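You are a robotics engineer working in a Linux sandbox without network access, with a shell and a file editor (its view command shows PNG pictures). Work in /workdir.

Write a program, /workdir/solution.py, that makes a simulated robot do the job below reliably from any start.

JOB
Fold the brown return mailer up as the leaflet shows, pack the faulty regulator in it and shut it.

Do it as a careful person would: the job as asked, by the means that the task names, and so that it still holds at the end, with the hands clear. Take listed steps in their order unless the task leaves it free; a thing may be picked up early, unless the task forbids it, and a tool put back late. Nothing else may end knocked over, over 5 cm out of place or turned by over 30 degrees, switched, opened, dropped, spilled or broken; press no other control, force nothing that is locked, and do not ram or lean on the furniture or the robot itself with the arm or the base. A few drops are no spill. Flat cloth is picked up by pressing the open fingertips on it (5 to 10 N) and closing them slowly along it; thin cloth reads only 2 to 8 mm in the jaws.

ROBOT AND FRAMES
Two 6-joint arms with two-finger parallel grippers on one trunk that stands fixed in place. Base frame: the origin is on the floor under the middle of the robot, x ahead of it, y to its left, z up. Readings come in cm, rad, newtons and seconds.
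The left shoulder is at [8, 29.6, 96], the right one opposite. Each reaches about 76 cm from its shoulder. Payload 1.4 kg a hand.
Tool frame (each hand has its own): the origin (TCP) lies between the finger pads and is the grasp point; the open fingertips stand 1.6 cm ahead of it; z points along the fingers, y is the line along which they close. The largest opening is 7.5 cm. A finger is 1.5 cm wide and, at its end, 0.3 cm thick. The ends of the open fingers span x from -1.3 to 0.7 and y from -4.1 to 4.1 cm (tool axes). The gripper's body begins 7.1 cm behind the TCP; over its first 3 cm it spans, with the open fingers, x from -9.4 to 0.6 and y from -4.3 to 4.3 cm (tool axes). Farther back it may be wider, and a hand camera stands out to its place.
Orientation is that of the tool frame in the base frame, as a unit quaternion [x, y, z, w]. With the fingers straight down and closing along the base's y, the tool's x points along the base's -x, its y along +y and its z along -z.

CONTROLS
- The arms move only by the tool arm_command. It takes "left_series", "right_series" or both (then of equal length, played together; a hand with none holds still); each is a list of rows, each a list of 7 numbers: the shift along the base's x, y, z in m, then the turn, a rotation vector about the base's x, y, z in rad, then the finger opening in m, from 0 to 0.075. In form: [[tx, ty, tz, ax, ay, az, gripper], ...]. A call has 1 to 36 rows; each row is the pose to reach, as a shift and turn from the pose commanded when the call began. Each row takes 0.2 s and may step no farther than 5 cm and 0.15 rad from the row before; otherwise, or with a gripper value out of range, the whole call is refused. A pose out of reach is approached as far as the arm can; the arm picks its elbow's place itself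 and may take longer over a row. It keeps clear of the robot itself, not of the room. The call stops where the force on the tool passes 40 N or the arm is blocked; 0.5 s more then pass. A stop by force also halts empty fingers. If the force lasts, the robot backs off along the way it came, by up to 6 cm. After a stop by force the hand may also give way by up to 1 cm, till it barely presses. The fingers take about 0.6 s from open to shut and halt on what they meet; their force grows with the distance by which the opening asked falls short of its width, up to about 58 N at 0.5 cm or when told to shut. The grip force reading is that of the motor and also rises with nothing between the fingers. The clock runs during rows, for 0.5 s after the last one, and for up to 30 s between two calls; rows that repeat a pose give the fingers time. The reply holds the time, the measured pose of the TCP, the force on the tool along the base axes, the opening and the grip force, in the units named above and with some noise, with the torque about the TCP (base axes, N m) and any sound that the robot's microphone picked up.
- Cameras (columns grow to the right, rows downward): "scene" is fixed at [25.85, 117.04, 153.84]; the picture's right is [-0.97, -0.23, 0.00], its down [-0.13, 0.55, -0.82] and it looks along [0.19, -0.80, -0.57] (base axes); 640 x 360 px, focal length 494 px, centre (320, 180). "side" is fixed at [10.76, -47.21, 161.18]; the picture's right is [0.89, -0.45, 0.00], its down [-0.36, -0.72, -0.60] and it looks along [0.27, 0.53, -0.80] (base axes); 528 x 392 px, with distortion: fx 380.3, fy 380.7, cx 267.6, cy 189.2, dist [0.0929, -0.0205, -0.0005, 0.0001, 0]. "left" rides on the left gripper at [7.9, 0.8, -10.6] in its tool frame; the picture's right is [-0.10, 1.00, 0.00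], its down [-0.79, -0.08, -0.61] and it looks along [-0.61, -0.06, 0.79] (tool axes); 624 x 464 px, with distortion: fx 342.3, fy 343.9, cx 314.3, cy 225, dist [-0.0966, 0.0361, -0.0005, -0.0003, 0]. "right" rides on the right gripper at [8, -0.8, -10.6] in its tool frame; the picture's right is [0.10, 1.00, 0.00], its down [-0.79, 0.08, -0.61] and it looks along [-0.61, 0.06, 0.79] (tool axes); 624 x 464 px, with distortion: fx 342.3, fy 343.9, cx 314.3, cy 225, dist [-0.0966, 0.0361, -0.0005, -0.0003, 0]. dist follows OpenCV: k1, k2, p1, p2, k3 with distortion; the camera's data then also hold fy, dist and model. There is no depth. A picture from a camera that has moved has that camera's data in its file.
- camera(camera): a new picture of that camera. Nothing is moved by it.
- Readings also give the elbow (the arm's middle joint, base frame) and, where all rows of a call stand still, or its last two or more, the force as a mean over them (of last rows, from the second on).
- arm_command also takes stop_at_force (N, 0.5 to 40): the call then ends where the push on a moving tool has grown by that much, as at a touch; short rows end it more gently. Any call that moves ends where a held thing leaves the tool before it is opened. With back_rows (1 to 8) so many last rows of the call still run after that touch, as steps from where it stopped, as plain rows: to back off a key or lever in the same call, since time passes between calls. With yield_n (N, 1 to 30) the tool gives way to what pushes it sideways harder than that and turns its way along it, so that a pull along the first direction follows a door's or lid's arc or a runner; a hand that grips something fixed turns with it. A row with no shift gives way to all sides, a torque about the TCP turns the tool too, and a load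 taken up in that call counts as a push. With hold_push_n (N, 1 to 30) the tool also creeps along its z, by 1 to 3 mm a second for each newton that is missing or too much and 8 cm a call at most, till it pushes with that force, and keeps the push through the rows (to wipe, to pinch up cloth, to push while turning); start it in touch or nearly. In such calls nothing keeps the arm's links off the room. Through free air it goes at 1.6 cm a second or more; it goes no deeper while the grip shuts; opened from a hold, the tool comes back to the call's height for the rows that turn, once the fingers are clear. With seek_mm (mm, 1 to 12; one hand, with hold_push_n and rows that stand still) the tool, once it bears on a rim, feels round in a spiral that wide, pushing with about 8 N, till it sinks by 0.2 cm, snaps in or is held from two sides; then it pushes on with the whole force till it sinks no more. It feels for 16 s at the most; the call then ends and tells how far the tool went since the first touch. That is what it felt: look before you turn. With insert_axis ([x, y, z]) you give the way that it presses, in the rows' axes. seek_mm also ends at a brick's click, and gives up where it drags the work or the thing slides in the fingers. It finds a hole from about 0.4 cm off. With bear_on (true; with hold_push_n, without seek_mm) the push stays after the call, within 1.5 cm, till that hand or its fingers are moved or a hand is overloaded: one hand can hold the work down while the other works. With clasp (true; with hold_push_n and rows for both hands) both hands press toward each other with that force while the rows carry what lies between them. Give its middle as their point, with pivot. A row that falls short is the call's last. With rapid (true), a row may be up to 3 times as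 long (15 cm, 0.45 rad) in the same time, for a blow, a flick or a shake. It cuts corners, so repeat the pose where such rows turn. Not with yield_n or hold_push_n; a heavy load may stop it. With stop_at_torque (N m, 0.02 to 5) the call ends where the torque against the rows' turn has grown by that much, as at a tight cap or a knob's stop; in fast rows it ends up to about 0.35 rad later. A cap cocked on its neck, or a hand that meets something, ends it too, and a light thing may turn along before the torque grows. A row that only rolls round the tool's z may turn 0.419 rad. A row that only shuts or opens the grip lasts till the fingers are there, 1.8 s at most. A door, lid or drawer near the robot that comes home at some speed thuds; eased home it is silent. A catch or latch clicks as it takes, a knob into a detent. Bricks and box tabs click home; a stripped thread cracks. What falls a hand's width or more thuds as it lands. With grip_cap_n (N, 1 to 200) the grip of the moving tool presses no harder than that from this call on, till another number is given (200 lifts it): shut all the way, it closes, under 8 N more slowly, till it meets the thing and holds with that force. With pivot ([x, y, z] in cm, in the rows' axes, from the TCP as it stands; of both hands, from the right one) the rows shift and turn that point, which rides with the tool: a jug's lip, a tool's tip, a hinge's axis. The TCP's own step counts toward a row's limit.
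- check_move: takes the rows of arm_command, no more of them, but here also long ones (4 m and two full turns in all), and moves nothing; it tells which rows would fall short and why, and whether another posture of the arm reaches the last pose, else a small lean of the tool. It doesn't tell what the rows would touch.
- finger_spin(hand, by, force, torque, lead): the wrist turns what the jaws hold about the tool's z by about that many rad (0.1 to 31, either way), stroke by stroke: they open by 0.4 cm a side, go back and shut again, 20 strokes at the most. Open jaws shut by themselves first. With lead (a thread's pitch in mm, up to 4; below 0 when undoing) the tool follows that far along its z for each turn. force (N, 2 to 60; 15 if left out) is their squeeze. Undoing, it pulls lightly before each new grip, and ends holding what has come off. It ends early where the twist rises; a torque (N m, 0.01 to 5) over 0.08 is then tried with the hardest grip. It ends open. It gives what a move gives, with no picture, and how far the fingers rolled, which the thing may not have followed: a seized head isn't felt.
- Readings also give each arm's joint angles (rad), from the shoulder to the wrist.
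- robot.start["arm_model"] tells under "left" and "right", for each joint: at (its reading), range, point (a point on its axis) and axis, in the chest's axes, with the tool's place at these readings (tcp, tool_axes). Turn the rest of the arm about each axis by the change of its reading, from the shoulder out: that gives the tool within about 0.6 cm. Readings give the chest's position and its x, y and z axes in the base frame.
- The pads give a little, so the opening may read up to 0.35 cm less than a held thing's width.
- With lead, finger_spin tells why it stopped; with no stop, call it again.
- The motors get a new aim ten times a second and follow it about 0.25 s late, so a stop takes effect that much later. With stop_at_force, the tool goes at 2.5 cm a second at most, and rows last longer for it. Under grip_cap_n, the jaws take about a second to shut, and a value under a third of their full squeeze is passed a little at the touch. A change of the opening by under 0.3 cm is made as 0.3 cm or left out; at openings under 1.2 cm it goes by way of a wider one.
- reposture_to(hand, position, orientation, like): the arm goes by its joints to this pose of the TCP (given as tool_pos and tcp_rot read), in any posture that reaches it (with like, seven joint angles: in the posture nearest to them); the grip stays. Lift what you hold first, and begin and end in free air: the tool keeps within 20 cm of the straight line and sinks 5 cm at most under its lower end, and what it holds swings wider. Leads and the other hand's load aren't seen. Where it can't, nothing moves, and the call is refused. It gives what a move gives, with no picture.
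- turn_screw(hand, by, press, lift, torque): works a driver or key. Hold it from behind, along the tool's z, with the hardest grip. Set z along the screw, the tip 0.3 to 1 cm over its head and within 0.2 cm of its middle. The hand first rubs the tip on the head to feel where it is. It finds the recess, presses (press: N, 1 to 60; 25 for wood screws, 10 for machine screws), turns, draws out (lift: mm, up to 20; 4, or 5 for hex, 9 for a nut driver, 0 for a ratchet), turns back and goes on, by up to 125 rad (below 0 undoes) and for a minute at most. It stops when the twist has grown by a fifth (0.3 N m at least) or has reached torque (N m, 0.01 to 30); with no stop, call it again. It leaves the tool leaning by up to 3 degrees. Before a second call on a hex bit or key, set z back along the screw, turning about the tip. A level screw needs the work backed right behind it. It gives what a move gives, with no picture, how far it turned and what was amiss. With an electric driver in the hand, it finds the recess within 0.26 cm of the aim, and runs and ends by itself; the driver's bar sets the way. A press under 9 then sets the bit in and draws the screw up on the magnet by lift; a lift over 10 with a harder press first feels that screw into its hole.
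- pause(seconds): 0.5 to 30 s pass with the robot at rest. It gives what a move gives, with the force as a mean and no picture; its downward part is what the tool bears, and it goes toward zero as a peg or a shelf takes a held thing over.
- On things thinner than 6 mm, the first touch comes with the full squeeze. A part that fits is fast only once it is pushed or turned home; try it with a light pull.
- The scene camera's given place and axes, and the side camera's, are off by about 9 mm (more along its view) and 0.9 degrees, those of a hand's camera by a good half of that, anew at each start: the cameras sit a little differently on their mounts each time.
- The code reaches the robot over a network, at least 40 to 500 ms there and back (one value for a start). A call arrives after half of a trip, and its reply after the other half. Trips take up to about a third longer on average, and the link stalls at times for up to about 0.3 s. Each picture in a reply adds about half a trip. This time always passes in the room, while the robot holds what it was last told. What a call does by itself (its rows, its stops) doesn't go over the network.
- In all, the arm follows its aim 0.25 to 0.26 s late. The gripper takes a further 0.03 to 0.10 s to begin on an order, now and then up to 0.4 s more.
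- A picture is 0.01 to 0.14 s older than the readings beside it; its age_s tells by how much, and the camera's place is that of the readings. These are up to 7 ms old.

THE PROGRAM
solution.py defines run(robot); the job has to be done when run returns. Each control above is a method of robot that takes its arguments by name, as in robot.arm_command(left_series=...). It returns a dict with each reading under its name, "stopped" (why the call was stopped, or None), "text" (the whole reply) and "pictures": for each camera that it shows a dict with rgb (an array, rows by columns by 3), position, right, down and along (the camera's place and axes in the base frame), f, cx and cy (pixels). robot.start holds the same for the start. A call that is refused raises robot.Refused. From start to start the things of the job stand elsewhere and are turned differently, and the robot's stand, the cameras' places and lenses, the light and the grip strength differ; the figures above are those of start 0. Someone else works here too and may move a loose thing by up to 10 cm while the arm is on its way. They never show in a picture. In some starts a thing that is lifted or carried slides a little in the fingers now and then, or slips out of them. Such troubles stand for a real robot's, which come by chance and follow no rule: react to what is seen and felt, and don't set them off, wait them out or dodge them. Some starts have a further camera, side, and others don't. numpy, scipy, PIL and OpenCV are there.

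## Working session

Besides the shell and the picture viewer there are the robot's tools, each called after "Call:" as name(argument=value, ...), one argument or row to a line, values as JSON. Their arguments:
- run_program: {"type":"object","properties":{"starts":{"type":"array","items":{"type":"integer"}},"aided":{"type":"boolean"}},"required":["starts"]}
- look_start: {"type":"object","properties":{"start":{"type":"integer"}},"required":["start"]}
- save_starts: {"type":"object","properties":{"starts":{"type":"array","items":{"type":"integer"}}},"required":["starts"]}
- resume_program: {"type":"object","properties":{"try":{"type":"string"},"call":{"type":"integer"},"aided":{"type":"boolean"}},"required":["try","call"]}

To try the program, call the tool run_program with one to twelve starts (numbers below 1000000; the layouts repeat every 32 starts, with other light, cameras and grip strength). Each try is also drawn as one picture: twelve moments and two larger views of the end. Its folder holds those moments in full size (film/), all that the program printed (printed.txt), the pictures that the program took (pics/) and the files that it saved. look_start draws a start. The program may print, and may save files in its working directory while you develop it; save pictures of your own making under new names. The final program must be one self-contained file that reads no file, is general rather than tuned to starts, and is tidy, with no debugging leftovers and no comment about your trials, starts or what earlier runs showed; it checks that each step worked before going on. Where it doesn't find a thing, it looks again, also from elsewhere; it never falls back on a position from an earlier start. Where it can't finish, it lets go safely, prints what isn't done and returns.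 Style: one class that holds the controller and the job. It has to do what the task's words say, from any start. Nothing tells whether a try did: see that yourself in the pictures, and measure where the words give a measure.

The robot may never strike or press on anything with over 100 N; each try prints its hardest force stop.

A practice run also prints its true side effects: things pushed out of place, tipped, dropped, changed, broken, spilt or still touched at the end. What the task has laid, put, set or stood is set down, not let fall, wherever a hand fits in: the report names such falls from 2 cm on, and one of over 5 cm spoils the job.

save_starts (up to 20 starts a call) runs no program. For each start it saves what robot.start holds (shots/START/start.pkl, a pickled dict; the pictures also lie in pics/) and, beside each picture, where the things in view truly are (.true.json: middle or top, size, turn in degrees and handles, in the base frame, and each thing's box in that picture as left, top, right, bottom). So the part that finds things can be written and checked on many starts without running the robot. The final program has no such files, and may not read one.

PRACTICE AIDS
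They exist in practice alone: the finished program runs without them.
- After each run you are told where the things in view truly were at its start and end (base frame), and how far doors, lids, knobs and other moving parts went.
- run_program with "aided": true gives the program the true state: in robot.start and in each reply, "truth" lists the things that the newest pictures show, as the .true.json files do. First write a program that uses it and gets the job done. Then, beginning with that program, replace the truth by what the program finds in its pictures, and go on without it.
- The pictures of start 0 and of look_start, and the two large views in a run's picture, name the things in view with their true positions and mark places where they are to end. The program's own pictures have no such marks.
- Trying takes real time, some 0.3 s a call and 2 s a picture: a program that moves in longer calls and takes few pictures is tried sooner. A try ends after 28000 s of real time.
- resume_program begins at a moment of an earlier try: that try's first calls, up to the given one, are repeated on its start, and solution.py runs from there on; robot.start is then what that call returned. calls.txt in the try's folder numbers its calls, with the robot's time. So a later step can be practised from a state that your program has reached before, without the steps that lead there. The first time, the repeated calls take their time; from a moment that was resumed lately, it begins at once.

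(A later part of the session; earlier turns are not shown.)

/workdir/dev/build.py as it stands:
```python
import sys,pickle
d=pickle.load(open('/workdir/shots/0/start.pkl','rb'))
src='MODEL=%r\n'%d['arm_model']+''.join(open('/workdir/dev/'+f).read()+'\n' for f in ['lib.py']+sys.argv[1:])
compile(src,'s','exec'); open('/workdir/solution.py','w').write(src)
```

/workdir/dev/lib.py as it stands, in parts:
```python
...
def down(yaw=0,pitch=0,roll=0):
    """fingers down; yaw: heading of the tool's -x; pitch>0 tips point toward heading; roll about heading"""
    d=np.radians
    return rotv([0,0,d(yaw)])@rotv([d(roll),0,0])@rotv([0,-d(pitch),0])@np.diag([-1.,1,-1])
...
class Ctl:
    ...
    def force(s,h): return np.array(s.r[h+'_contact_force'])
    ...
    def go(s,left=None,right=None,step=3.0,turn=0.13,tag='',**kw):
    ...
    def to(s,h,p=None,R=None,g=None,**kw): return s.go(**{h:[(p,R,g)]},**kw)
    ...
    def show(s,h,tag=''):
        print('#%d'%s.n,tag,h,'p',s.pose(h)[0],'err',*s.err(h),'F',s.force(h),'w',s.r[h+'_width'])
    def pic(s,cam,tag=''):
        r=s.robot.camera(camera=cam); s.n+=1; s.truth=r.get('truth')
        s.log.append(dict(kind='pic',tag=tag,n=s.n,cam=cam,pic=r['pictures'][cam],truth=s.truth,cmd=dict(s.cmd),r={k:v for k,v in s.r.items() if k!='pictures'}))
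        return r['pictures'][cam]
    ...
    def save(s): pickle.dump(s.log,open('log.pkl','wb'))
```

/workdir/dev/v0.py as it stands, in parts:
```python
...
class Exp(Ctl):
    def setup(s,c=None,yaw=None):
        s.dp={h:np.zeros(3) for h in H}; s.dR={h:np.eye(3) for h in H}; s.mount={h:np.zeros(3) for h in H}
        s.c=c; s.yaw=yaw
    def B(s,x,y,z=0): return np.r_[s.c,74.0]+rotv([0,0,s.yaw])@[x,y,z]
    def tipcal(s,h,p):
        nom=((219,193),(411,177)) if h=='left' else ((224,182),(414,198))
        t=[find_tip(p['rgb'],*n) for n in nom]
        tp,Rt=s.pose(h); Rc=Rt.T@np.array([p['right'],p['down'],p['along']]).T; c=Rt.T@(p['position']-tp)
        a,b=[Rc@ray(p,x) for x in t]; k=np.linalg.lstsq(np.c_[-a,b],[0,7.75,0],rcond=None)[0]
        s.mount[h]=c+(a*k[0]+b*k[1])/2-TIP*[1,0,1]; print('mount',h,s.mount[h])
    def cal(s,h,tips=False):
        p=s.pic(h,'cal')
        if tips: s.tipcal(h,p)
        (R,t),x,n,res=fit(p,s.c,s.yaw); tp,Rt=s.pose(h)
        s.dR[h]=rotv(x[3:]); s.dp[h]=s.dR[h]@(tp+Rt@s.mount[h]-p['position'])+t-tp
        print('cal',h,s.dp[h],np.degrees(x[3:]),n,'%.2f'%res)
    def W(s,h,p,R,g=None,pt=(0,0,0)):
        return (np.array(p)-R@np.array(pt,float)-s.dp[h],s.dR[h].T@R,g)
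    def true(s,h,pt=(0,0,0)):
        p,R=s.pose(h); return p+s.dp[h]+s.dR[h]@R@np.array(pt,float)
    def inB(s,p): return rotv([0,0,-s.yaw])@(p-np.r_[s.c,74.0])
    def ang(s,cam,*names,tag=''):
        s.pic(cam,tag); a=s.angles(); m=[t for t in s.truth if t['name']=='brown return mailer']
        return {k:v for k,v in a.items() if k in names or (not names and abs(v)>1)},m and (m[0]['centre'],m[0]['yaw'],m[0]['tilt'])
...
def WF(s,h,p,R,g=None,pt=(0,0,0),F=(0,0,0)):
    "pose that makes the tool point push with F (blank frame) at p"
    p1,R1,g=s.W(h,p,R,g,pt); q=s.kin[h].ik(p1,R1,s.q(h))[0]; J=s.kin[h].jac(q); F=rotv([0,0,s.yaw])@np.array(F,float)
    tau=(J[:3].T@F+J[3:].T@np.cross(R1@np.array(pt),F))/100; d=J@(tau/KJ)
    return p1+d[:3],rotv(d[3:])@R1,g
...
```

Call:
run_program(
  starts=[3],
  aided=true,
)

```text
start 3: the program ran to its end; ended at 47 s after 34 calls; force stops 0; side effects: rp mailer is still touched; picture: runs/010_start3/film.png
truly, at the start (base frame, cm): brown return mailer middle [47.6, 12.7, 74.1], turned -100.0 degrees; faulty regulator middle [58.3, -19.7, 76.0], turned 89.0 degrees; brown return mailer inside top [48.0, 12.6, 74.3], turned -100.0 degrees; brown return mailer front wall middle [39.5, 14.1, 74.1], turned to 0.0 degrees (shut 90.0, open 0.0); brown return mailer right front ear middle [37.6, 2.8, 74.1], turned to -0.0 degrees (shut 90.0, open 0.0); brown return mailer left front ear middle [41.6, 25.4, 74.1], turned to -0.0 degrees (shut 90.0, open 0.0); brown return mailer right outer wall middle [45.6, 0.8, 74.1], turned to -0.0 degrees (shut 90.0, open 0.0); brown return mailer left outer wall middle [49.7, 24.5, 74.1], turned to -0.0 degrees (shut 90.0, open 0.0); brown return mailer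 right wall top middle [45.1, -2.1, 74.1], turned to 0.0 degrees (shut 90.0, open 0.0); brown return mailer left wall top middle [50.2, 27.4, 74.1], turned to 0.0 degrees (shut 90.0, open 0.0); brown return mailer right inner wall middle [44.6, -5.0, 74.1], turned to 0.0 degrees (shut 90.0, open 0.0); brown return mailer left inner wall middle [50.7, 30.3, 74.1], turned to 0.0 degrees (shut 90.0, open 0.0); brown return mailer back wall middle [55.8, 11.2, 74.1], turned to -0.0 degrees (shut 90.0, open 0.0); brown return mailer right back ear middle [53.7, 0.0, 74.1], turned to 0.0 degrees (shut 90.0, open 0.0); brown return mailer left back ear middle [57.7, 22.6, 74.1], turned to 0.0 degrees (shut 90.0, open 0.0); brown return mailer lid middle [63.9, 9.8, 74.1], turned to -0.0 degrees (shut 90.0, open 0.0)
truly, at the end (base frame, cm): brown return mailer middle [47.6, 12.7, 74.1], turned -100.0 degrees; faulty regulator middle [58.3, -19.7, 76.0], turned 89.0 degrees; brown return mailer inside top [48.0, 12.6, 74.3], turned -100.0 degrees; brown return mailer front wall middle [39.5, 14.1, 74.1], turned to 0.0 degrees (shut 90.0, open 0.0); brown return mailer back wall middle [55.8, 11.2, 74.1], turned to 0.0 degrees (shut 90.0, open 0.0); brown return mailer right outer wall middle [45.6, 0.8, 74.1], turned to 0.0 degrees (shut 90.0, open 0.0); brown return mailer right wall top middle [45.1, -2.1, 74.2], turned to 0.3 degrees (shut 90.0, open 0.0); brown return mailer right inner wall middle [44.6, -5.0, 74.2], turned to 0.5 degrees (shut 90.0, open 0.0); brown return mailer right front ear middle [37.6, 2.8, 74.2], turned to 0.0 degrees (shut 90.0, open 0.0); brown return mailer left outer wall middle [49.7, 24.5, 74.1], turned to 0.0 degrees (shut 90.0, open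 0.0); brown return mailer right back ear middle [53.7, 0.0, 74.1], turned to 0.0 degrees (shut 90.0, open 0.0); brown return mailer left front ear middle [41.5, 25.4, 74.2], turned to 0.0 degrees (shut 90.0, open 0.0); brown return mailer left back ear middle [57.6, 22.6, 74.2], turned to 0.0 degrees (shut 90.0, open 0.0); brown return mailer left wall top middle [50.2, 27.4, 74.2], turned to -0.0 degrees (shut 90.0, open 0.0); brown return mailer lid middle [63.8, 9.8, 74.2], turned to -0.0 degrees (shut 90.0, open 0.0); brown return mailer right lid wing middle [62.2, -0.1, 74.1], turned to 0.0 degrees (shut 90.0, open 0.0)
truly, parts that move: brown return mailer front wall turns from 90 (shut) to 0 (open) degrees: 0 at the start, 0 to 0 on the way, 0 at the end; brown return mailer right front ear turns from 90 (shut) to 0 (open) degrees: -0 at the start, -0 to -0 on the way, 0 at the end; brown return mailer left front ear turns from 90 (shut) to 0 (open) degrees: -0 at the start, -0 to -0 on the way, 0 at the end; brown return mailer right outer wall turns from 90 (shut) to 0 (open) degrees: -0 at the start, -0 to 5.9 on the way, 0 at the end; brown return mailer left outer wall turns from 90 (shut) to 0 (open) degrees: -0 at the start, -0 to -0 on the way, 0 at the end; brown return mailer right wall top turns from 90 (shut) to 0 (open) degrees: 0 at the start, 0 to 4.3 on the way, 0.3 at the end; brown return mailer left wall top turns from 90 (shut) to 0 (open) degrees: 0 at the start, 0 to 0 on the way, -0 at the end; brown return mailer right inner wall turns from 90 (shut) to 0 (open) degrees: 0 at the start, 0 to 3.8 on the way, 0.5 at the end
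mount left [0.21 0.07 0.24]
cal left [-0.1   0.67 -0.  ] [0.16 3.68 2.68] 211 0.58
mount right [-0.12  0.26  0.08]
#5  left p [47.11 10.74 75.44] err [ 0.   -0.73  1.49] [-2.83  0.68  0.6 ] F [ 5.3  0.6 21.2] w 0.0
cal right [-0.18  0.21  0.46] [ 1.35 -1.68 -1.41] 160 0.79
[20.68 -0.18  0.37] [ 2.  -5.6  9.7] ({}, ([47.6, 12.7, 74.1], -100.0, 0))
1.5 [20.28 -0.04  0.42] [ 3.5 -1.9  1.6] ({}, ([47.6, 12.7, 74.1], -100.0, 0))
3 [20.28  0.03  0.5 ] [ 2.4 -0.1 -1.7] ({}, ([47.6, 12.7, 74.1], -100.0, 0))
5 [20.25  0.03  0.8 ] [ 5.1 -0.1 -1.4] ({'right outer wall': 1.7}, ([47.6, 12.7, 74.1], -100.0, 0))
8 [20.19  0.02  1.49] [ 5.1  0.1 -0.9] ({'right inner wall': 1.9, 'right wall top': 2.3, 'right outer wall': 3.6}, ([47.6, 12.7, 74.1], -100.0, 0))
12 [20.03  0.04  2.24] [ 6.2 -0.7 -2.2] ({'right inner wall': 3.8, 'right wall top': 4.3, 'right outer wall': 5.9}, ([47.6, 12.7, 74.1], -100.0, 0))
16 [18.71  0.28  3.31] [ 4.8  1.5 -1.6] ({}, ([47.6, 12.7, 74.1], -100.0, 0))
20 [18.7   0.24  4.01] [ 4.8  1.6 -1.4] ({}, ([47.6, 12.7, 74.1], -100.0, 0))
25 [18.39  0.17  4.95] [ 4.   1.4 -1.8] ({}, ([47.6, 12.7, 74.1], -100.0, 0))
30 [18.06  0.21  5.69] [ 4.7  2.3 -0.5] ({}, ([47.6, 12.7, 74.1], -100.0, 0))
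35 [17.85  0.15  6.41] [ 4.5  1.9 -1.4] ({}, ([47.6, 12.7, 74.1], -100.0, 0))
40 [17.36  0.15  7.04] [ 2.3  0.1 -0.6] ({}, ([47.6, 12.7, 74.1], -100.0, 0))
45 [16.88  0.08  7.64] [3.2 1.1 0.1] ({}, ([47.6, 12.7, 74.1], -100.0, 0))
```

```bash
cd /workdir
cat > dev/e4.py <<'E'
def run(robot):
    c=Exp(robot); c.setup([47.6,12.7],np.radians(-99.7))
    try:
        c.to('left',[42,14,86],down(0,0)); c.cal('left',True)
        c.to('right',[42,-14,86],down(0,0)); c.tipcal('right',c.pic('right'))
        pt=(0,0,1.6); R=down(-10,0,-15)
        c.go(left=[c.W('left',c.B(2,0,2),R,0,pt),c.WF('left',c.B(2,0,0.27),R,0,pt,(0,0,-26))],step=1);c.show('left')
        for tilt,rot,N,stops in [(8,1.0,8,(12,20,30,45)),(8,0,8,(12,20,30,45)),(25,1.0,8,(12,20,30,45)),(8,1.0,12,(25,45)),(8,0.5,12,(45,))]:
            R=down(-10,0,tilt); pt=(0,-3.75,1.6)
            c.go(right=[c.W('right',c.B(22,0,7),R,7.5,pt),c.W('right',c.B(22,0,2),R,7.5,pt)])
            if rot==1 and tilt==8 and N==8: c.cal('right')
            c.go(right=[c.WF('right',c.B(22,0,0.1),R,7.5,pt,(0,0,-2)),c.WF('right',c.B(20.5,0,0.1),R,7.5,pt,(-N,0,-1))],step=0.5)
            print('--',tilt,rot,N,c.inB(c.true('right',pt)),c.force('right')); a0=0
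            for a1 in stops:
                way=[]
                for a in np.arange(a0+4,a1+.1,4 if a1-a0<15 else 5):
                    t=np.radians(a); e=np.array([np.cos(t),0,np.sin(t)]); R=down(-10,0,tilt-a*rot)
                    way.append(c.WF('right',c.B(*([9.33,0,0.1]+(11.17-a*a*0.0003)*e)),R,7.5,pt,-N*e+np.array([-e[2],0,e[0]])*min(1.5,a/10)))
                c.go(right=way); a0=a1; an=c.ang('right'); print(a,c.inB(c.true('right',pt)),c.force('right'),list(an[0].items()))
                if not an[0]: break
            c.c=an[1][0][:2]
            if an[0]: break
    finally: c.save()
E
python3 dev/build.py v0.py e4.py
```

```text
(no output)
```

Call:
run_program(
  starts=[3],
  aided=true,
)

```text
start 3: the program ran to its end; ended at 36 s after 22 calls; force stops 0; side effects: rp mailer is still touched; picture: runs/011_start3/film.png
truly, at the start (base frame, cm): brown return mailer middle [47.6, 12.7, 74.1], turned -100.0 degrees; faulty regulator middle [58.3, -19.7, 76.0], turned 89.0 degrees; brown return mailer inside top [48.0, 12.6, 74.3], turned -100.0 degrees; brown return mailer front wall middle [39.5, 14.1, 74.1], turned to 0.0 degrees (shut 90.0, open 0.0); brown return mailer right front ear middle [37.6, 2.8, 74.1], turned to -0.0 degrees (shut 90.0, open 0.0); brown return mailer left front ear middle [41.6, 25.4, 74.1], turned to -0.0 degrees (shut 90.0, open 0.0); brown return mailer right outer wall middle [45.6, 0.8, 74.1], turned to -0.0 degrees (shut 90.0, open 0.0); brown return mailer left outer wall middle [49.7, 24.5, 74.1], turned to -0.0 degrees (shut 90.0, open 0.0); brown return mailer right wall top middle [45.1, -2.1, 74.1], turned to 0.0 degrees (shut 90.0, open 0.0); brown return mailer left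 wall top middle [50.2, 27.4, 74.1], turned to 0.0 degrees (shut 90.0, open 0.0); brown return mailer right inner wall middle [44.6, -5.0, 74.1], turned to 0.0 degrees (shut 90.0, open 0.0); brown return mailer left inner wall middle [50.7, 30.3, 74.1], turned to 0.0 degrees (shut 90.0, open 0.0); brown return mailer back wall middle [55.8, 11.2, 74.1], turned to -0.0 degrees (shut 90.0, open 0.0); brown return mailer right back ear middle [53.7, 0.0, 74.1], turned to 0.0 degrees (shut 90.0, open 0.0); brown return mailer left back ear middle [57.7, 22.6, 74.1], turned to 0.0 degrees (shut 90.0, open 0.0); brown return mailer lid middle [63.9, 9.8, 74.1], turned to -0.0 degrees (shut 90.0, open 0.0)
truly, at the end (base frame, cm): brown return mailer middle [47.8, 13.0, 74.1], turned -98.0 degrees; faulty regulator middle [58.3, -19.7, 76.0], turned 89.0 degrees; brown return mailer inside top [48.2, 13.0, 74.3], turned -98.0 degrees; brown return mailer front wall middle [39.6, 14.2, 74.2], turned to 0.2 degrees (shut 90.0, open 0.0); brown return mailer back wall middle [56.0, 11.8, 74.1], turned to 0.0 degrees (shut 90.0, open 0.0); brown return mailer right outer wall middle [46.0, 1.2, 74.2], turned to 0.1 degrees (shut 90.0, open 0.0); brown return mailer right wall top middle [45.6, -1.8, 74.2], turned to -0.4 degrees (shut 90.0, open 0.0); brown return mailer right back ear middle [54.2, 0.5, 74.2], turned to 0.0 degrees (shut 90.0, open 0.0); brown return mailer right inner wall middle [45.2, -4.4, 75.3], turned to 27.2 degrees (shut 90.0, open 0.0); brown return mailer right front ear middle [38.0, 2.9, 74.2], turned to 0.0 degrees (shut 90.0, open 0.0); brown return mailer left outer wall middle [49.6, 24.9, 74.2], turned to 0.1 degrees (shut 90.0, open 0.0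); brown return mailer left front ear middle [41.4, 25.6, 74.2], turned to 0.0 degrees (shut 90.0, open 0.0); brown return mailer left back ear middle [57.6, 23.2, 74.2], turned to 0.1 degrees (shut 90.0, open 0.0); brown return mailer left wall top middle [50.0, 27.9, 74.2], turned to -0.0 degrees (shut 90.0, open 0.0); brown return mailer lid middle [64.1, 10.6, 74.2], turned to -0.0 degrees (shut 90.0, open 0.0); brown return mailer right lid wing middle [62.7, 0.6, 74.2], turned to 0.0 degrees (shut 90.0, open 0.0)
truly, parts that move: brown return mailer front wall turns from 90 (shut) to 0 (open) degrees: 0 at the start, 0 to 0.2 on the way, 0.2 at the end; brown return mailer right front ear turns from 90 (shut) to 0 (open) degrees: -0 at the start, -0 to -0 on the way, 0 at the end; brown return mailer left front ear turns from 90 (shut) to 0 (open) degrees: -0 at the start, -0 to -0 on the way, 0 at the end; brown return mailer right outer wall turns from 90 (shut) to 0 (open) degrees: -0 at the start, -0.1 to 7 on the way, 0.1 at the end; brown return mailer left outer wall turns from 90 (shut) to 0 (open) degrees: -0 at the start, -0 to 0.1 on the way, 0.1 at the end; brown return mailer right wall top turns from 90 (shut) to 0 (open) degrees: 0 at the start, -0.6 to 13 on the way, -0.4 at the end; brown return mailer left wall top turns from 90 (shut) to 0 (open) degrees: 0 at the start, 0 to 0 on the way, -0 at the end; brown return mailer right inner wall turns from 90 (shut) to 0 (open) degrees: 0 at the start, -0.6 to 33.7 on the way, 27.2 at the end
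mount left [0.21 0.07 0.24]
cal left [-0.1   0.67 -0.  ] [0.16 3.68 2.68] 211 0.58
mount right [-0.08  0.24  0.06]
#5  left p [46.9  10.77 75.31] err [-0.15 -0.88  1.7 ] [-3.26  0.86  0.54] F [ 4.1  0.9 24. ] w 0.0
cal right [-0.31  0.4   0.39] [ 1.51 -1.51 -1.68] 123 0.55
-- 8 1.0 8 [20.15 -0.19  0.42] [-8.7 -9.2  5.1]
12.0 [20.39 -0.79  2.67] [-10.8 -10.9   2.9] [('right inner wall', 6.7), ('right wall top', 6.8), ('right outer wall', 2.8)]
  #11  None ['right hand out of reach, approached as far as the arm can: row 2 (row 2: joint 4 at its end (1 is at the shoulder); short by 0.7 cm and 0.087 rad)']
20.0 [20.73 -1.37  3.05] [ 3.1 -1.4 -1.6] []
-- 8 0 8 [20.84 -1.93  0.42] [-11.3 -15.1  15.2]
12.0 [19.84 -1.07  1.33] [ -5.9 -10.6  -2.6] [('right outer wall', 3.3)]
20.0 [19.42 -0.99  2.91] [ -5.3 -11.3  -0.1] [('right inner wall', 12.3), ('right wall top', 11.5)]
28.0 [18.42 -0.98  4.48] [ -7.2 -10.2   4. ] [('right inner wall', 33.7), ('right wall top', 12.1)]
44.0 [12.15  2.18  6.58] [4.1 2.1 0.8] [('right inner wall', 27.2)]
```

```bash
cd /workdir; ls -la . dev runs; cat dev/lib.py
```

```text
.:
total 48
drwxr-xr-x  7 agent agent  4096 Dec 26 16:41 .
drwxr-xr-x 22 root  root   4096 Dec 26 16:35 ..
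drwxr-xr-x  2 agent agent  4096 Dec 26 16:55 dev
drwxr-xr-x  2 agent agent  4096 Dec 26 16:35 pics
drwxr-xr-x 11 agent agent  4096 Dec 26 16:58 runs
drwxr-xr-x 34 agent agent  4096 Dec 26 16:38 shots
-rw-r--r--  1 agent agent 14615 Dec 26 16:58 solution.py
drwxr-xr-x  3 agent agent  4096 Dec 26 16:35 start0

dev:
total 9044
drwxr-xr-x 2 agent agent    4096 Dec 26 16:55 .
drwxr-xr-x 7 agent agent    4096 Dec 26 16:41 ..
-rw-r--r-- 1 agent agent     252 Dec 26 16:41 build.py
-rw-r--r-- 1 agent agent    1361 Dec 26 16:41 e1.py
-rw-r--r-- 1 agent agent    1096 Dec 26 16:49 e2.py
-rw-r--r-- 1 agent agent    1715 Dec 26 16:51 e3.py
-rw-r--r-- 1 agent agent    1544 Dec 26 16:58 e4.py
-rw-r--r-- 1 agent agent    4302 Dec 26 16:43 flatfit.py
-rw-r--r-- 1 agent agent    1057 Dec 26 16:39 geom_truth.py
-rw-r--r-- 1 agent agent    1981 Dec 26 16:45 kinfit.py
-rw-r--r-- 1 agent agent    1102 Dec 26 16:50 layout.py
-rw-r--r-- 1 agent agent  984463 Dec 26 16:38 leaf.png
-rw-r--r-- 1 agent agent    5180 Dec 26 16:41 lib.py
-rw-r--r-- 1 agent agent 2046380 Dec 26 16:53 m.png
-rw-r--r-- 1 agent agent     966 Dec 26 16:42 mont.py
-rw-r--r-- 1 agent agent 3062724 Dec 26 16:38 ov_scene0.png
-rw-r--r-- 1 agent agent 3068454 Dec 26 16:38 ov_scene1.png
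-rw-r--r-- 1 agent agent     937 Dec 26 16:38 overview.py
-rw-r--r-- 1 agent agent     798 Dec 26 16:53 plate.py
-rw-r--r-- 1 agent agent    1470 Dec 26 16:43 rect.py
-rw-r--r-- 1 agent agent    1096 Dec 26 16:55 stiff.py
-rw-r--r-- 1 agent agent    1660 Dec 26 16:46 tips.py
-rw-r--r-- 1 agent agent    6412 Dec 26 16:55 v0.py

runs:
total 44
drwxr-xr-x 11 agent agent 4096 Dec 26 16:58 .
drwxr-xr-x  7 agent agent 4096 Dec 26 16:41 ..
drwxr-xr-x  4 agent agent 4096 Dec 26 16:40 003_start0
drwxr-xr-x  4 agent agent 4096 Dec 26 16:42 004_start21
drwxr-xr-x  4 agent agent 4096 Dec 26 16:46 005_start21
drwxr-xr-x  4 agent agent 4096 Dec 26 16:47 006_start21
drwxr-xr-x  4 agent agent 4096 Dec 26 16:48 007_start21
drwxr-xr-x  4 agent agent 4096 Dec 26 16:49 008_start21
drwxr-xr-x  4 agent agent 4096 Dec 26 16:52 009_start3
drwxr-xr-x  4 agent agent 4096 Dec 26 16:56 010_start3
drwxr-xr-x  4 agent agent 4096 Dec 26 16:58 011_start3
import numpy as np, cv2, pickle, time
from scipy.spatial.transform import Rotation as Rot
np.set_printoptions(precision=2, suppress=True, linewidth=160)
def unit(v):
    v=np.asarray(v,float); return v/np.linalg.norm(v)
def rotv(v): return cv2.Rodrigues(np.asarray(v,float))[0]
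def logr(R): return Rot.from_matrix(R).as_rotvec()
def frame(z,x):
    z=unit(z); x=np.asarray(x,float); x=unit(x-z*(x@z)); return np.column_stack([x,np.cross(z,x),z])
def down(yaw=0,pitch=0,roll=0):
    """fingers down; yaw: heading of the tool's -x; pitch>0 tips point toward heading; roll about heading"""
    d=np.radians
    return rotv([0,0,d(yaw)])@rotv([d(roll),0,0])@rotv([0,-d(pitch),0])@np.diag([-1.,1,-1])
class Kin:
    def __init__(s,model,chest):
        k=[0,1,3,4,5,6]
        s.at=np.array(model['at'])[k]; s.rng=np.array(model['range'])[k]
        s.pt=np.array(model['point'])[k]+chest; s.ax=np.array([unit(a) for a in np.array(model['axis'])[k]])
        s.p0=np.array(model['tcp'])+chest; s.R0=Rot.from_matrix(np.array(model['tool_axes']).T).as_matrix()
    def fk(s,q,full=False):
        R=np.eye(3); t=np.zeros(3); ax=[]; pt=[]
        for i in range(6):
            ax.append(R@s.ax[i]); pt.append(R@s.pt[i]+t)
            Ri=rotv(s.ax[i]*(q[i]-s.at[i])); t=t+R@(s.pt[i]-Ri@s.pt[i]); R=R@Ri
        p=R@s.p0+t
        if full: return p,R@s.R0,np.array(ax),np.array(pt)
        return p,R@s.R0
    def jac(s,q):
        p,R,ax,pt=s.fk(q,True); return np.vstack([np.cross(ax,p-pt).T,ax.T])
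    def ik(s,p,R,q=None,n=40):
        q=np.array(s.at if q is None else q,float)
        W=np.array([1,1,1,20,20,20.])
        for _ in range(n):
            pp,RR,ax,pt=s.fk(q,True)
            e=np.r_[p-pp,logr(R@RR.T)]*W
            if e@e<1e-6: break
            J=np.vstack([np.cross(ax,pp-pt).T,ax.T])*W[:,None]
            dq=np.linalg.solve(J.T@J+0.5*np.eye(6),J.T@e)
            q=np.clip(q+dq*min(1,0.5/np.abs(dq).max()),s.rng[:,0]-0.6,s.rng[:,1]+0.6)
        return q,np.sqrt(e@e),min((q-s.rng[:,0]).min(),(s.rng[:,1]-q).min())
H=('left','right')
class Ctl:
    def __init__(s,robot):
        s.robot=robot; s.r=robot.start; s.log=[]; s.n=0
        s.kin={h:Kin(MODEL[h],np.array([0,0,96.])) for h in H} if 'arm_model' not in s.r else {h:Kin(s.r['arm_model'][h],np.array(s.r['chest position'])) for h in H}
        s.cmd={h:s.pose(h) for h in H}; s.grip={h:(s.r[h+'_width'] if s.r[h+'_grip_force']<5 else 0) for h in H}
        s.truth=s.r.get('truth')
    def pose(s,h): return np.array(s.r[h+'_tool_pos']),Rot.from_quat(s.r[h+'_tcp_rot']).as_matrix()
    def q(s,h): return np.array(s.r[h+'_joint angles'])[[0,1,3,4,5,6]]
    def force(s,h): return np.array(s.r[h+'_contact_force'])
    def rows(s,h,way,step,turn):
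        p0,R0=s.cmd[h]; g=s.grip[h]; out=[]
        for w in way:
            p1=p0 if w[0] is None else np.array(w[0],float); R1=R0 if w[1] is None else w[1]
            g1=g if len(w)<3 or w[2] is None else w[2]
            rv=logr(R1@R0.T); n=int(max(1,np.ceil(np.linalg.norm(p1-p0)/step),np.ceil(np.linalg.norm(rv)/turn)))
            for i in range(1,n+1): out.append((p0+(p1-p0)*i/n,rotv(rv*i/n)@R0,g+(g1-g)*i/n))
            p0,R0,g=p1,R1,g1
        return out
    def go(s,left=None,right=None,step=3.0,turn=0.13,tag='',**kw):
        ser={h:s.rows(h,w,step,turn) for h,w in zip(H,(left,right)) if w is not None}
        n=max(len(v) for v in ser.values())
        for h,v in ser.items(): ser[h]=[v[int(np.ceil((i+1)*len(v)/n))-1] for i in range(n)]
        for a in range(0,n,36):
            args={}
            for h,v in ser.items():
                p0,R0=s.cmd[h]
                args[h+'_series']=[[*map(float,(p-p0)/100),*map(float,logr(R@R0.T)),float(np.clip(g,0,7.5)/100)] for p,R,g in v[a:a+36]]
            s.r=s.robot.arm_command(**args,**kw); s.n+=1
            extra=[l for l in s.r['text'].split('\n') if not l.startswith(('left_','right_','clock','chest')) and 'joints allow' not in l]
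            for h,v in ser.items():
                p,R,g=v[a:a+36][-1]; s.cmd[h]=(p,R); s.grip[h]=g
            s.log.append(dict(kind='move',tag=tag,n=s.n,cmd=dict(s.cmd),kw=kw,r={k:v for k,v in s.r.items() if k!='pictures'}))
            if extra or s.r['stopped']: print('  #%d'%s.n,tag,s.r['stopped'],extra)
            if s.r['stopped'] or any('out of reach' in e for e in extra):
                for h in ser: s.cmd[h]=s.pose(h)
                if s.r['stopped']: return False
        return True
    def to(s,h,p=None,R=None,g=None,**kw): return s.go(**{h:[(p,R,g)]},**kw)
    def err(s,h):
        p,R=s.pose(h); return p-s.cmd[h][0],np.degrees(logr(R@s.cmd[h][1].T))
    def show(s,h,tag=''):
        print('#%d'%s.n,tag,h,'p',s.pose(h)[0],'err',*s.err(h),'F',s.force(h),'w',s.r[h+'_width'])
    def pic(s,cam,tag=''):
        r=s.robot.camera(camera=cam); s.n+=1; s.truth=r.get('truth')
        s.log.append(dict(kind='pic',tag=tag,n=s.n,cam=cam,pic=r['pictures'][cam],truth=s.truth,cmd=dict(s.cmd),r={k:v for k,v in s.r.items() if k!='pictures'}))
        return r['pictures'][cam]
    def angles(s):
        return {t['name'][20:]:t['now'] for t in s.truth or [] if 'now' in t}
    def save(s): pickle.dump(s.log,open('log.pkl','wb'))
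```

```bash
cd /workdir; cat dev/v0.py; cat dev/e4.py; cat dev/build.py; cat dev/mont.py
```

```text
def proj(pic,P,R=None,t=None):
    R=np.array([pic['right'],pic['down'],pic['along']]) if R is None else R
    t=pic['position'] if t is None else t
    X=(P-t)@R.T; z=np.maximum(X[...,2],1e-3); x=X[...,0]/z; y=X[...,1]/z
    if 'dist' in pic:
        k1,k2,p1,p2,k3=pic['dist']; r2=np.minimum(x*x+y*y,4); f=1+k1*r2+k2*r2*r2
        x,y=x*f+2*p1*x*y+p2*(r2+2*x*x),y*f+p1*(r2+2*y*y)+2*p2*x*y
    return np.stack([pic['f']*x+pic['cx'],pic.get('fy',pic['f'])*y+pic['cy']],-1)
def rect(pic,c,yaw,S=25,R=None,t=None,z=74.27):
    xs=np.arange(-23*S,23*S)/S; ys=np.arange(29*S,-13*S,-1)/S
    X,Y=np.meshgrid(xs,ys); P=np.stack([c[0]+X*np.cos(yaw)-Y*np.sin(yaw),c[1]+X*np.sin(yaw)+Y*np.cos(yaw),X*0+z],-1)
    uv=proj(pic,P,R,t).astype(np.float32)
    return cv2.remap(pic['rgb'],uv[...,0],uv[...,1],cv2.INTER_CUBIC)
HALF=[(0,-9.85),(0.78,-10.17),(1.1,-10.95),(9.0,-10.95),(9.0,-10.7),(11.7,-10.7),(14.1,-9.3),(14.1,-6.2),(13.8,-5.9),(13.8,-5.7),(14.63,-5.7),(14.63,-5.35),(20.5,-5.25),(20.5,5.25),(14.63,5.35),(14.63,5.7),(13.8,5.7),(13.8,5.9),(14.1,6.2),(14.1,9.3),(11.7,10.7),(9,10.7),(9,10.95),(8.5,11.1),(10,12.1),(11.5,13.7),(12.6,15.6),(12.6,19.7),(8.3,21.3),(8.3,21.9),(7.9,21.9),(7.9,24.7),(7.4,26.1),(6,26.6),(0,26.6)]
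def outline(half=HALF):
    h=np.array(half,float); return np.vstack([h,(h*[-1,1])[::-1][1:-1]])
def samples(step=0.4):
    o=outline(); P=[];N=[]
    polys=[o]+[np.array([(sx*8.62+a,sy*2.83+b) for a,b in [(-.22,-1.12),(-.22,1.12),(.22,1.12),(.22,-1.12)]]) for sx in(-1,1) for sy in(-1,1)]
    for o in polys[:1]:
      for a,b in zip(o,np.roll(o,-1,0)):
        L=np.linalg.norm(b-a)
        if L<0.9: continue
        d=(b-a)/L; n=int(L/step)
        for t in (np.arange(n)+.5)/n: P.append(a+t*(b-a)); N.append([d[1],-d[0]])
    return np.array(P),np.array(N)
def fit(pic,c,yaw,ranges=(40,30,20,12,8,5,4,4)):
    img=pic['rgb'].astype(np.float32)+5
    chroma=cv2.GaussianBlur(np.log(img[...,0]/img[...,2]),(0,0),0.8); lum=cv2.GaussianBlur(np.log(img.mean(2)),(0,0),0.8)
    P,N=samples(); Rb=rotv([0,0,yaw]); P=np.c_[P,0*P[:,0]]@Rb.T+[c[0],c[1],74.27]; N=np.c_[N,0*N[:,0]]@Rb.T
    R=np.array([pic['right'],pic['down'],pic['along']]); R=Rot.from_matrix(R).as_matrix(); t=pic['position'].copy(); x=np.zeros(6)
    def cam(x): return R@rotv(x[3:]).T,t+x[:3]
    for rg in ranges:
        uv=proj(pic,P,*cam(x)); tn=proj(pic,P+0.1*np.cross([0,0,1],N),*cam(x))-uv; n=np.c_[tn[:,1],-tn[:,0]]; n/=np.linalg.norm(n,axis=1)[:,None]
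        n*=np.sign(((proj(pic,P+0.1*N,*cam(x))-uv)*n).sum(1))[:,None]
        s=np.arange(-rg-3,rg+3.1,0.5); q=(uv[:,None]+s[None,:,None]*n[:,None]).astype(np.float32)
        C=cv2.remap(chroma,q[...,0],q[...,1],1,borderValue=np.nan); Lm=cv2.remap(lum,q[...,0],q[...,1],1,borderValue=np.nan)
        k=3; g=(C[:,:-2*k]-C[:,2*k:])+0.7*np.maximum(Lm[:,:-2*k]-Lm[:,2*k:],0)*(rg<10)
        ok=np.ones_like(g); Lo=np.roll(Lm,-4,1)[:,2*k:]; ok=(C[:,:-2*k]>0.45)&(Lo>4.5)
        g=np.nan_to_num(g*ok); i=g.argmax(1); good=g.max(1)>0.15
        ii=np.clip(i,1,g.shape[1]-2); a,b,cc=[g[np.arange(len(g)),ii+j] for j in(-1,0,1)]
        d=s[k:-k][i]+0.5*np.clip(0.5*(a-cc)/(a-2*b+cc-1e-9),-1,1)
        tgt=uv+d[:,None]*n
        for it in range(5):
            r=((proj(pic,P,*cam(x))-tgt)*n).sum(1)
            J=np.array([(((proj(pic,P,*cam(x+e*1e-4))-tgt)*n).sum(1)-r)/1e-4 for e in np.eye(6)]).T
            w=good/(1+(r/(rg/4))**2)/(rg/4)**2; Pr=np.diag([1/.7**2]*3+[1/.05**2]*3)*3
            x-=np.linalg.solve(J.T@(J*w[:,None])+Pr,J.T@(w*r)+Pr@x)
    return cam(x),x,good.sum(),np.median(np.abs(r[good]))
def find_tip(rgb,u0,v0,rad=36):
    u0=int(u0);v0=int(v0)
    w=rgb[v0-rad:v0+rad+10,u0-rad:u0+rad,0].astype(np.float32); S=4
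    w=cv2.resize(w,None,fx=S,fy=S,interpolation=cv2.INTER_CUBIC)
    bg=np.median(w[:rad*S//2]); fg=np.percentile(w[-10*S:],15)
    if bg<fg*1.6+15: return None
    m=(w<(bg+fg)/2).astype(np.uint8); m=cv2.morphologyEx(m,cv2.MORPH_OPEN,cv2.getStructuringElement(cv2.MORPH_ELLIPSE,(15,15)))
    n,lab,st,_=cv2.connectedComponentsWithStats(m)
    if n<2: return None
    k=1+st[1:,4].argmax(); ys,xs=np.nonzero(lab==k); top=ys.min()
    if top<2: return None
    return np.array([(xs[ys<top+3*S].mean()+.5)/S-.5+u0-rad,(top)/S-.5+v0-rad])
def ray(p,uv):
    K=np.array([[p['f'],0,p['cx']],[0,p.get('fy',p['f']),p['cy']],[0,0,1]])
    return np.r_[cv2.undistortPoints(np.array([[uv]],float),K,p.get('dist',np.zeros(5)))[0,0],1]

TIP=np.array([0.7,3.87,1.4])
class Exp(Ctl):
    def setup(s,c=None,yaw=None):
        s.dp={h:np.zeros(3) for h in H}; s.dR={h:np.eye(3) for h in H}; s.mount={h:np.zeros(3) for h in H}
        s.c=c; s.yaw=yaw
    def B(s,x,y,z=0): return np.r_[s.c,74.0]+rotv([0,0,s.yaw])@[x,y,z]
    def tipcal(s,h,p):
        nom=((219,193),(411,177)) if h=='left' else ((224,182),(414,198))
        t=[find_tip(p['rgb'],*n) for n in nom]
        tp,Rt=s.pose(h); Rc=Rt.T@np.array([p['right'],p['down'],p['along']]).T; c=Rt.T@(p['position']-tp)
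        a,b=[Rc@ray(p,x) for x in t]; k=np.linalg.lstsq(np.c_[-a,b],[0,7.75,0],rcond=None)[0]
        s.mount[h]=c+(a*k[0]+b*k[1])/2-TIP*[1,0,1]; print('mount',h,s.mount[h])
    def cal(s,h,tips=False):
        p=s.pic(h,'cal')
        if tips: s.tipcal(h,p)
        (R,t),x,n,res=fit(p,s.c,s.yaw); tp,Rt=s.pose(h)
        s.dR[h]=rotv(x[3:]); s.dp[h]=s.dR[h]@(tp+Rt@s.mount[h]-p['position'])+t-tp
        print('cal',h,s.dp[h],np.degrees(x[3:]),n,'%.2f'%res)
    def W(s,h,p,R,g=None,pt=(0,0,0)):
        return (np.array(p)-R@np.array(pt,float)-s.dp[h],s.dR[h].T@R,g)
    def true(s,h,pt=(0,0,0)):
        p,R=s.pose(h); return p+s.dp[h]+s.dR[h]@R@np.array(pt,float)
    def inB(s,p): return rotv([0,0,-s.yaw])@(p-np.r_[s.c,74.0])
    def ang(s,cam,*names,tag=''):
        s.pic(cam,tag); a=s.angles(); m=[t for t in s.truth if t['name']=='brown return mailer']
        return {k:v for k,v in a.items() if k in names or (not names and abs(v)>1)},m and (m[0]['centre'],m[0]['yaw'],m[0]['tilt'])
KJ=np.array([250,350,250,20,22,18.])
def WF(s,h,p,R,g=None,pt=(0,0,0),F=(0,0,0)):
    "pose that makes the tool point push with F (blank frame) at p"
    p1,R1,g=s.W(h,p,R,g,pt); q=s.kin[h].ik(p1,R1,s.q(h))[0]; J=s.kin[h].jac(q); F=rotv([0,0,s.yaw])@np.array(F,float)
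    tau=(J[:3].T@F+J[3:].T@np.cross(R1@np.array(pt),F))/100; d=J@(tau/KJ)
    return p1+d[:3],rotv(d[3:])@R1,g
Exp.WF=WF
def stick(head,pitch,roll=0):
    return down(head,pitch)@rotv([0,0,np.radians(roll)])
def run(robot):
    c=Exp(robot); c.setup([47.6,12.7],np.radians(-99.7))
    try:
        c.to('left',[42,14,86],down(0,0)); c.cal('left',True)
        c.to('right',[42,-14,86],down(0,0)); c.tipcal('right',c.pic('right'))
        pt=(0,0,1.6); R=down(-10,0,-15)
        c.go(left=[c.W('left',c.B(2,0,2),R,0,pt),c.WF('left',c.B(2,0,0.27),R,0,pt,(0,0,-26))],step=1);c.show('left')
        for tilt,rot,N,stops in [(8,1.0,8,(12,20,30,45)),(8,0,8,(12,20,30,45)),(25,1.0,8,(12,20,30,45)),(8,1.0,12,(25,45)),(8,0.5,12,(45,))]:
            R=down(-10,0,tilt); pt=(0,-3.75,1.6)
            c.go(right=[c.W('right',c.B(22,0,7),R,7.5,pt),c.W('right',c.B(22,0,2),R,7.5,pt)])
            if rot==1 and tilt==8 and N==8: c.cal('right')
            c.go(right=[c.WF('right',c.B(22,0,0.1),R,7.5,pt,(0,0,-2)),c.WF('right',c.B(20.5,0,0.1),R,7.5,pt,(-N,0,-1))],step=0.5)
            print('--',tilt,rot,N,c.inB(c.true('right',pt)),c.force('right')); a0=0
            for a1 in stops:
                way=[]
                for a in np.arange(a0+4,a1+.1,4 if a1-a0<15 else 5):
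                    t=np.radians(a); e=np.array([np.cos(t),0,np.sin(t)]); R=down(-10,0,tilt-a*rot)
                    way.append(c.WF('right',c.B(*([9.33,0,0.1]+(11.17-a*a*0.0003)*e)),R,7.5,pt,-N*e+np.array([-e[2],0,e[0]])*min(1.5,a/10)))
                c.go(right=way); a0=a1; an=c.ang('right'); print(a,c.inB(c.true('right',pt)),c.force('right'),list(an[0].items()))
                if not an[0]: break
            c.c=an[1][0][:2]
            if an[0]: break
    finally: c.save()
import sys,pickle
d=pickle.load(open('/workdir/shots/0/start.pkl','rb'))
src='MODEL=%r\n'%d['arm_model']+''.join(open('/workdir/dev/'+f).read()+'\n' for f in ['lib.py']+sys.argv[1:])
compile(src,'s','exec'); open('/workdir/solution.py','w').write(src)
import sys,glob,os,pickle
from PIL import Image, ImageDraw
# usage: mont.py run cols width n1 n2 a-b ...   (call numbers of pictures; none = all)
run=sys.argv[1]; cols=int(sys.argv[2]); W=int(sys.argv[3])
d=sorted(glob.glob(f'/workdir/runs/{run}*'))[-1]
L=[e for e in pickle.load(open(d+'/log.pkl','rb')) if e['kind']=='pic']
if len(sys.argv)>4:
    want=[]
    for a in sys.argv[4:]:
        if '-' in a: lo,hi=map(int,a.split('-')); want+=range(lo,hi+1)
        else: want.append(int(a))
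    L=[e for e in L if e['n'] in want]
Hh=int(W*464/624)
im=Image.new('RGB',(W*cols,Hh*((len(L)+cols-1)//cols)))
for i,e in enumerate(L):
    a=Image.fromarray(e['pic']['rgb']); k=min(W/a.width,Hh/a.height); a=a.resize((int(a.width*k),int(a.height*k)),Image.LANCZOS)
    ImageDraw.Draw(a).text((4,4),'%d %s %s'%(e['n'],e['cam'],e['tag']),fill='yellow',stroke_width=1,stroke_fill='black'); im.paste(a,(i%cols*W,i//cols*Hh))
im.save('/workdir/dev/m.png'); print(len(L),im.size)
```

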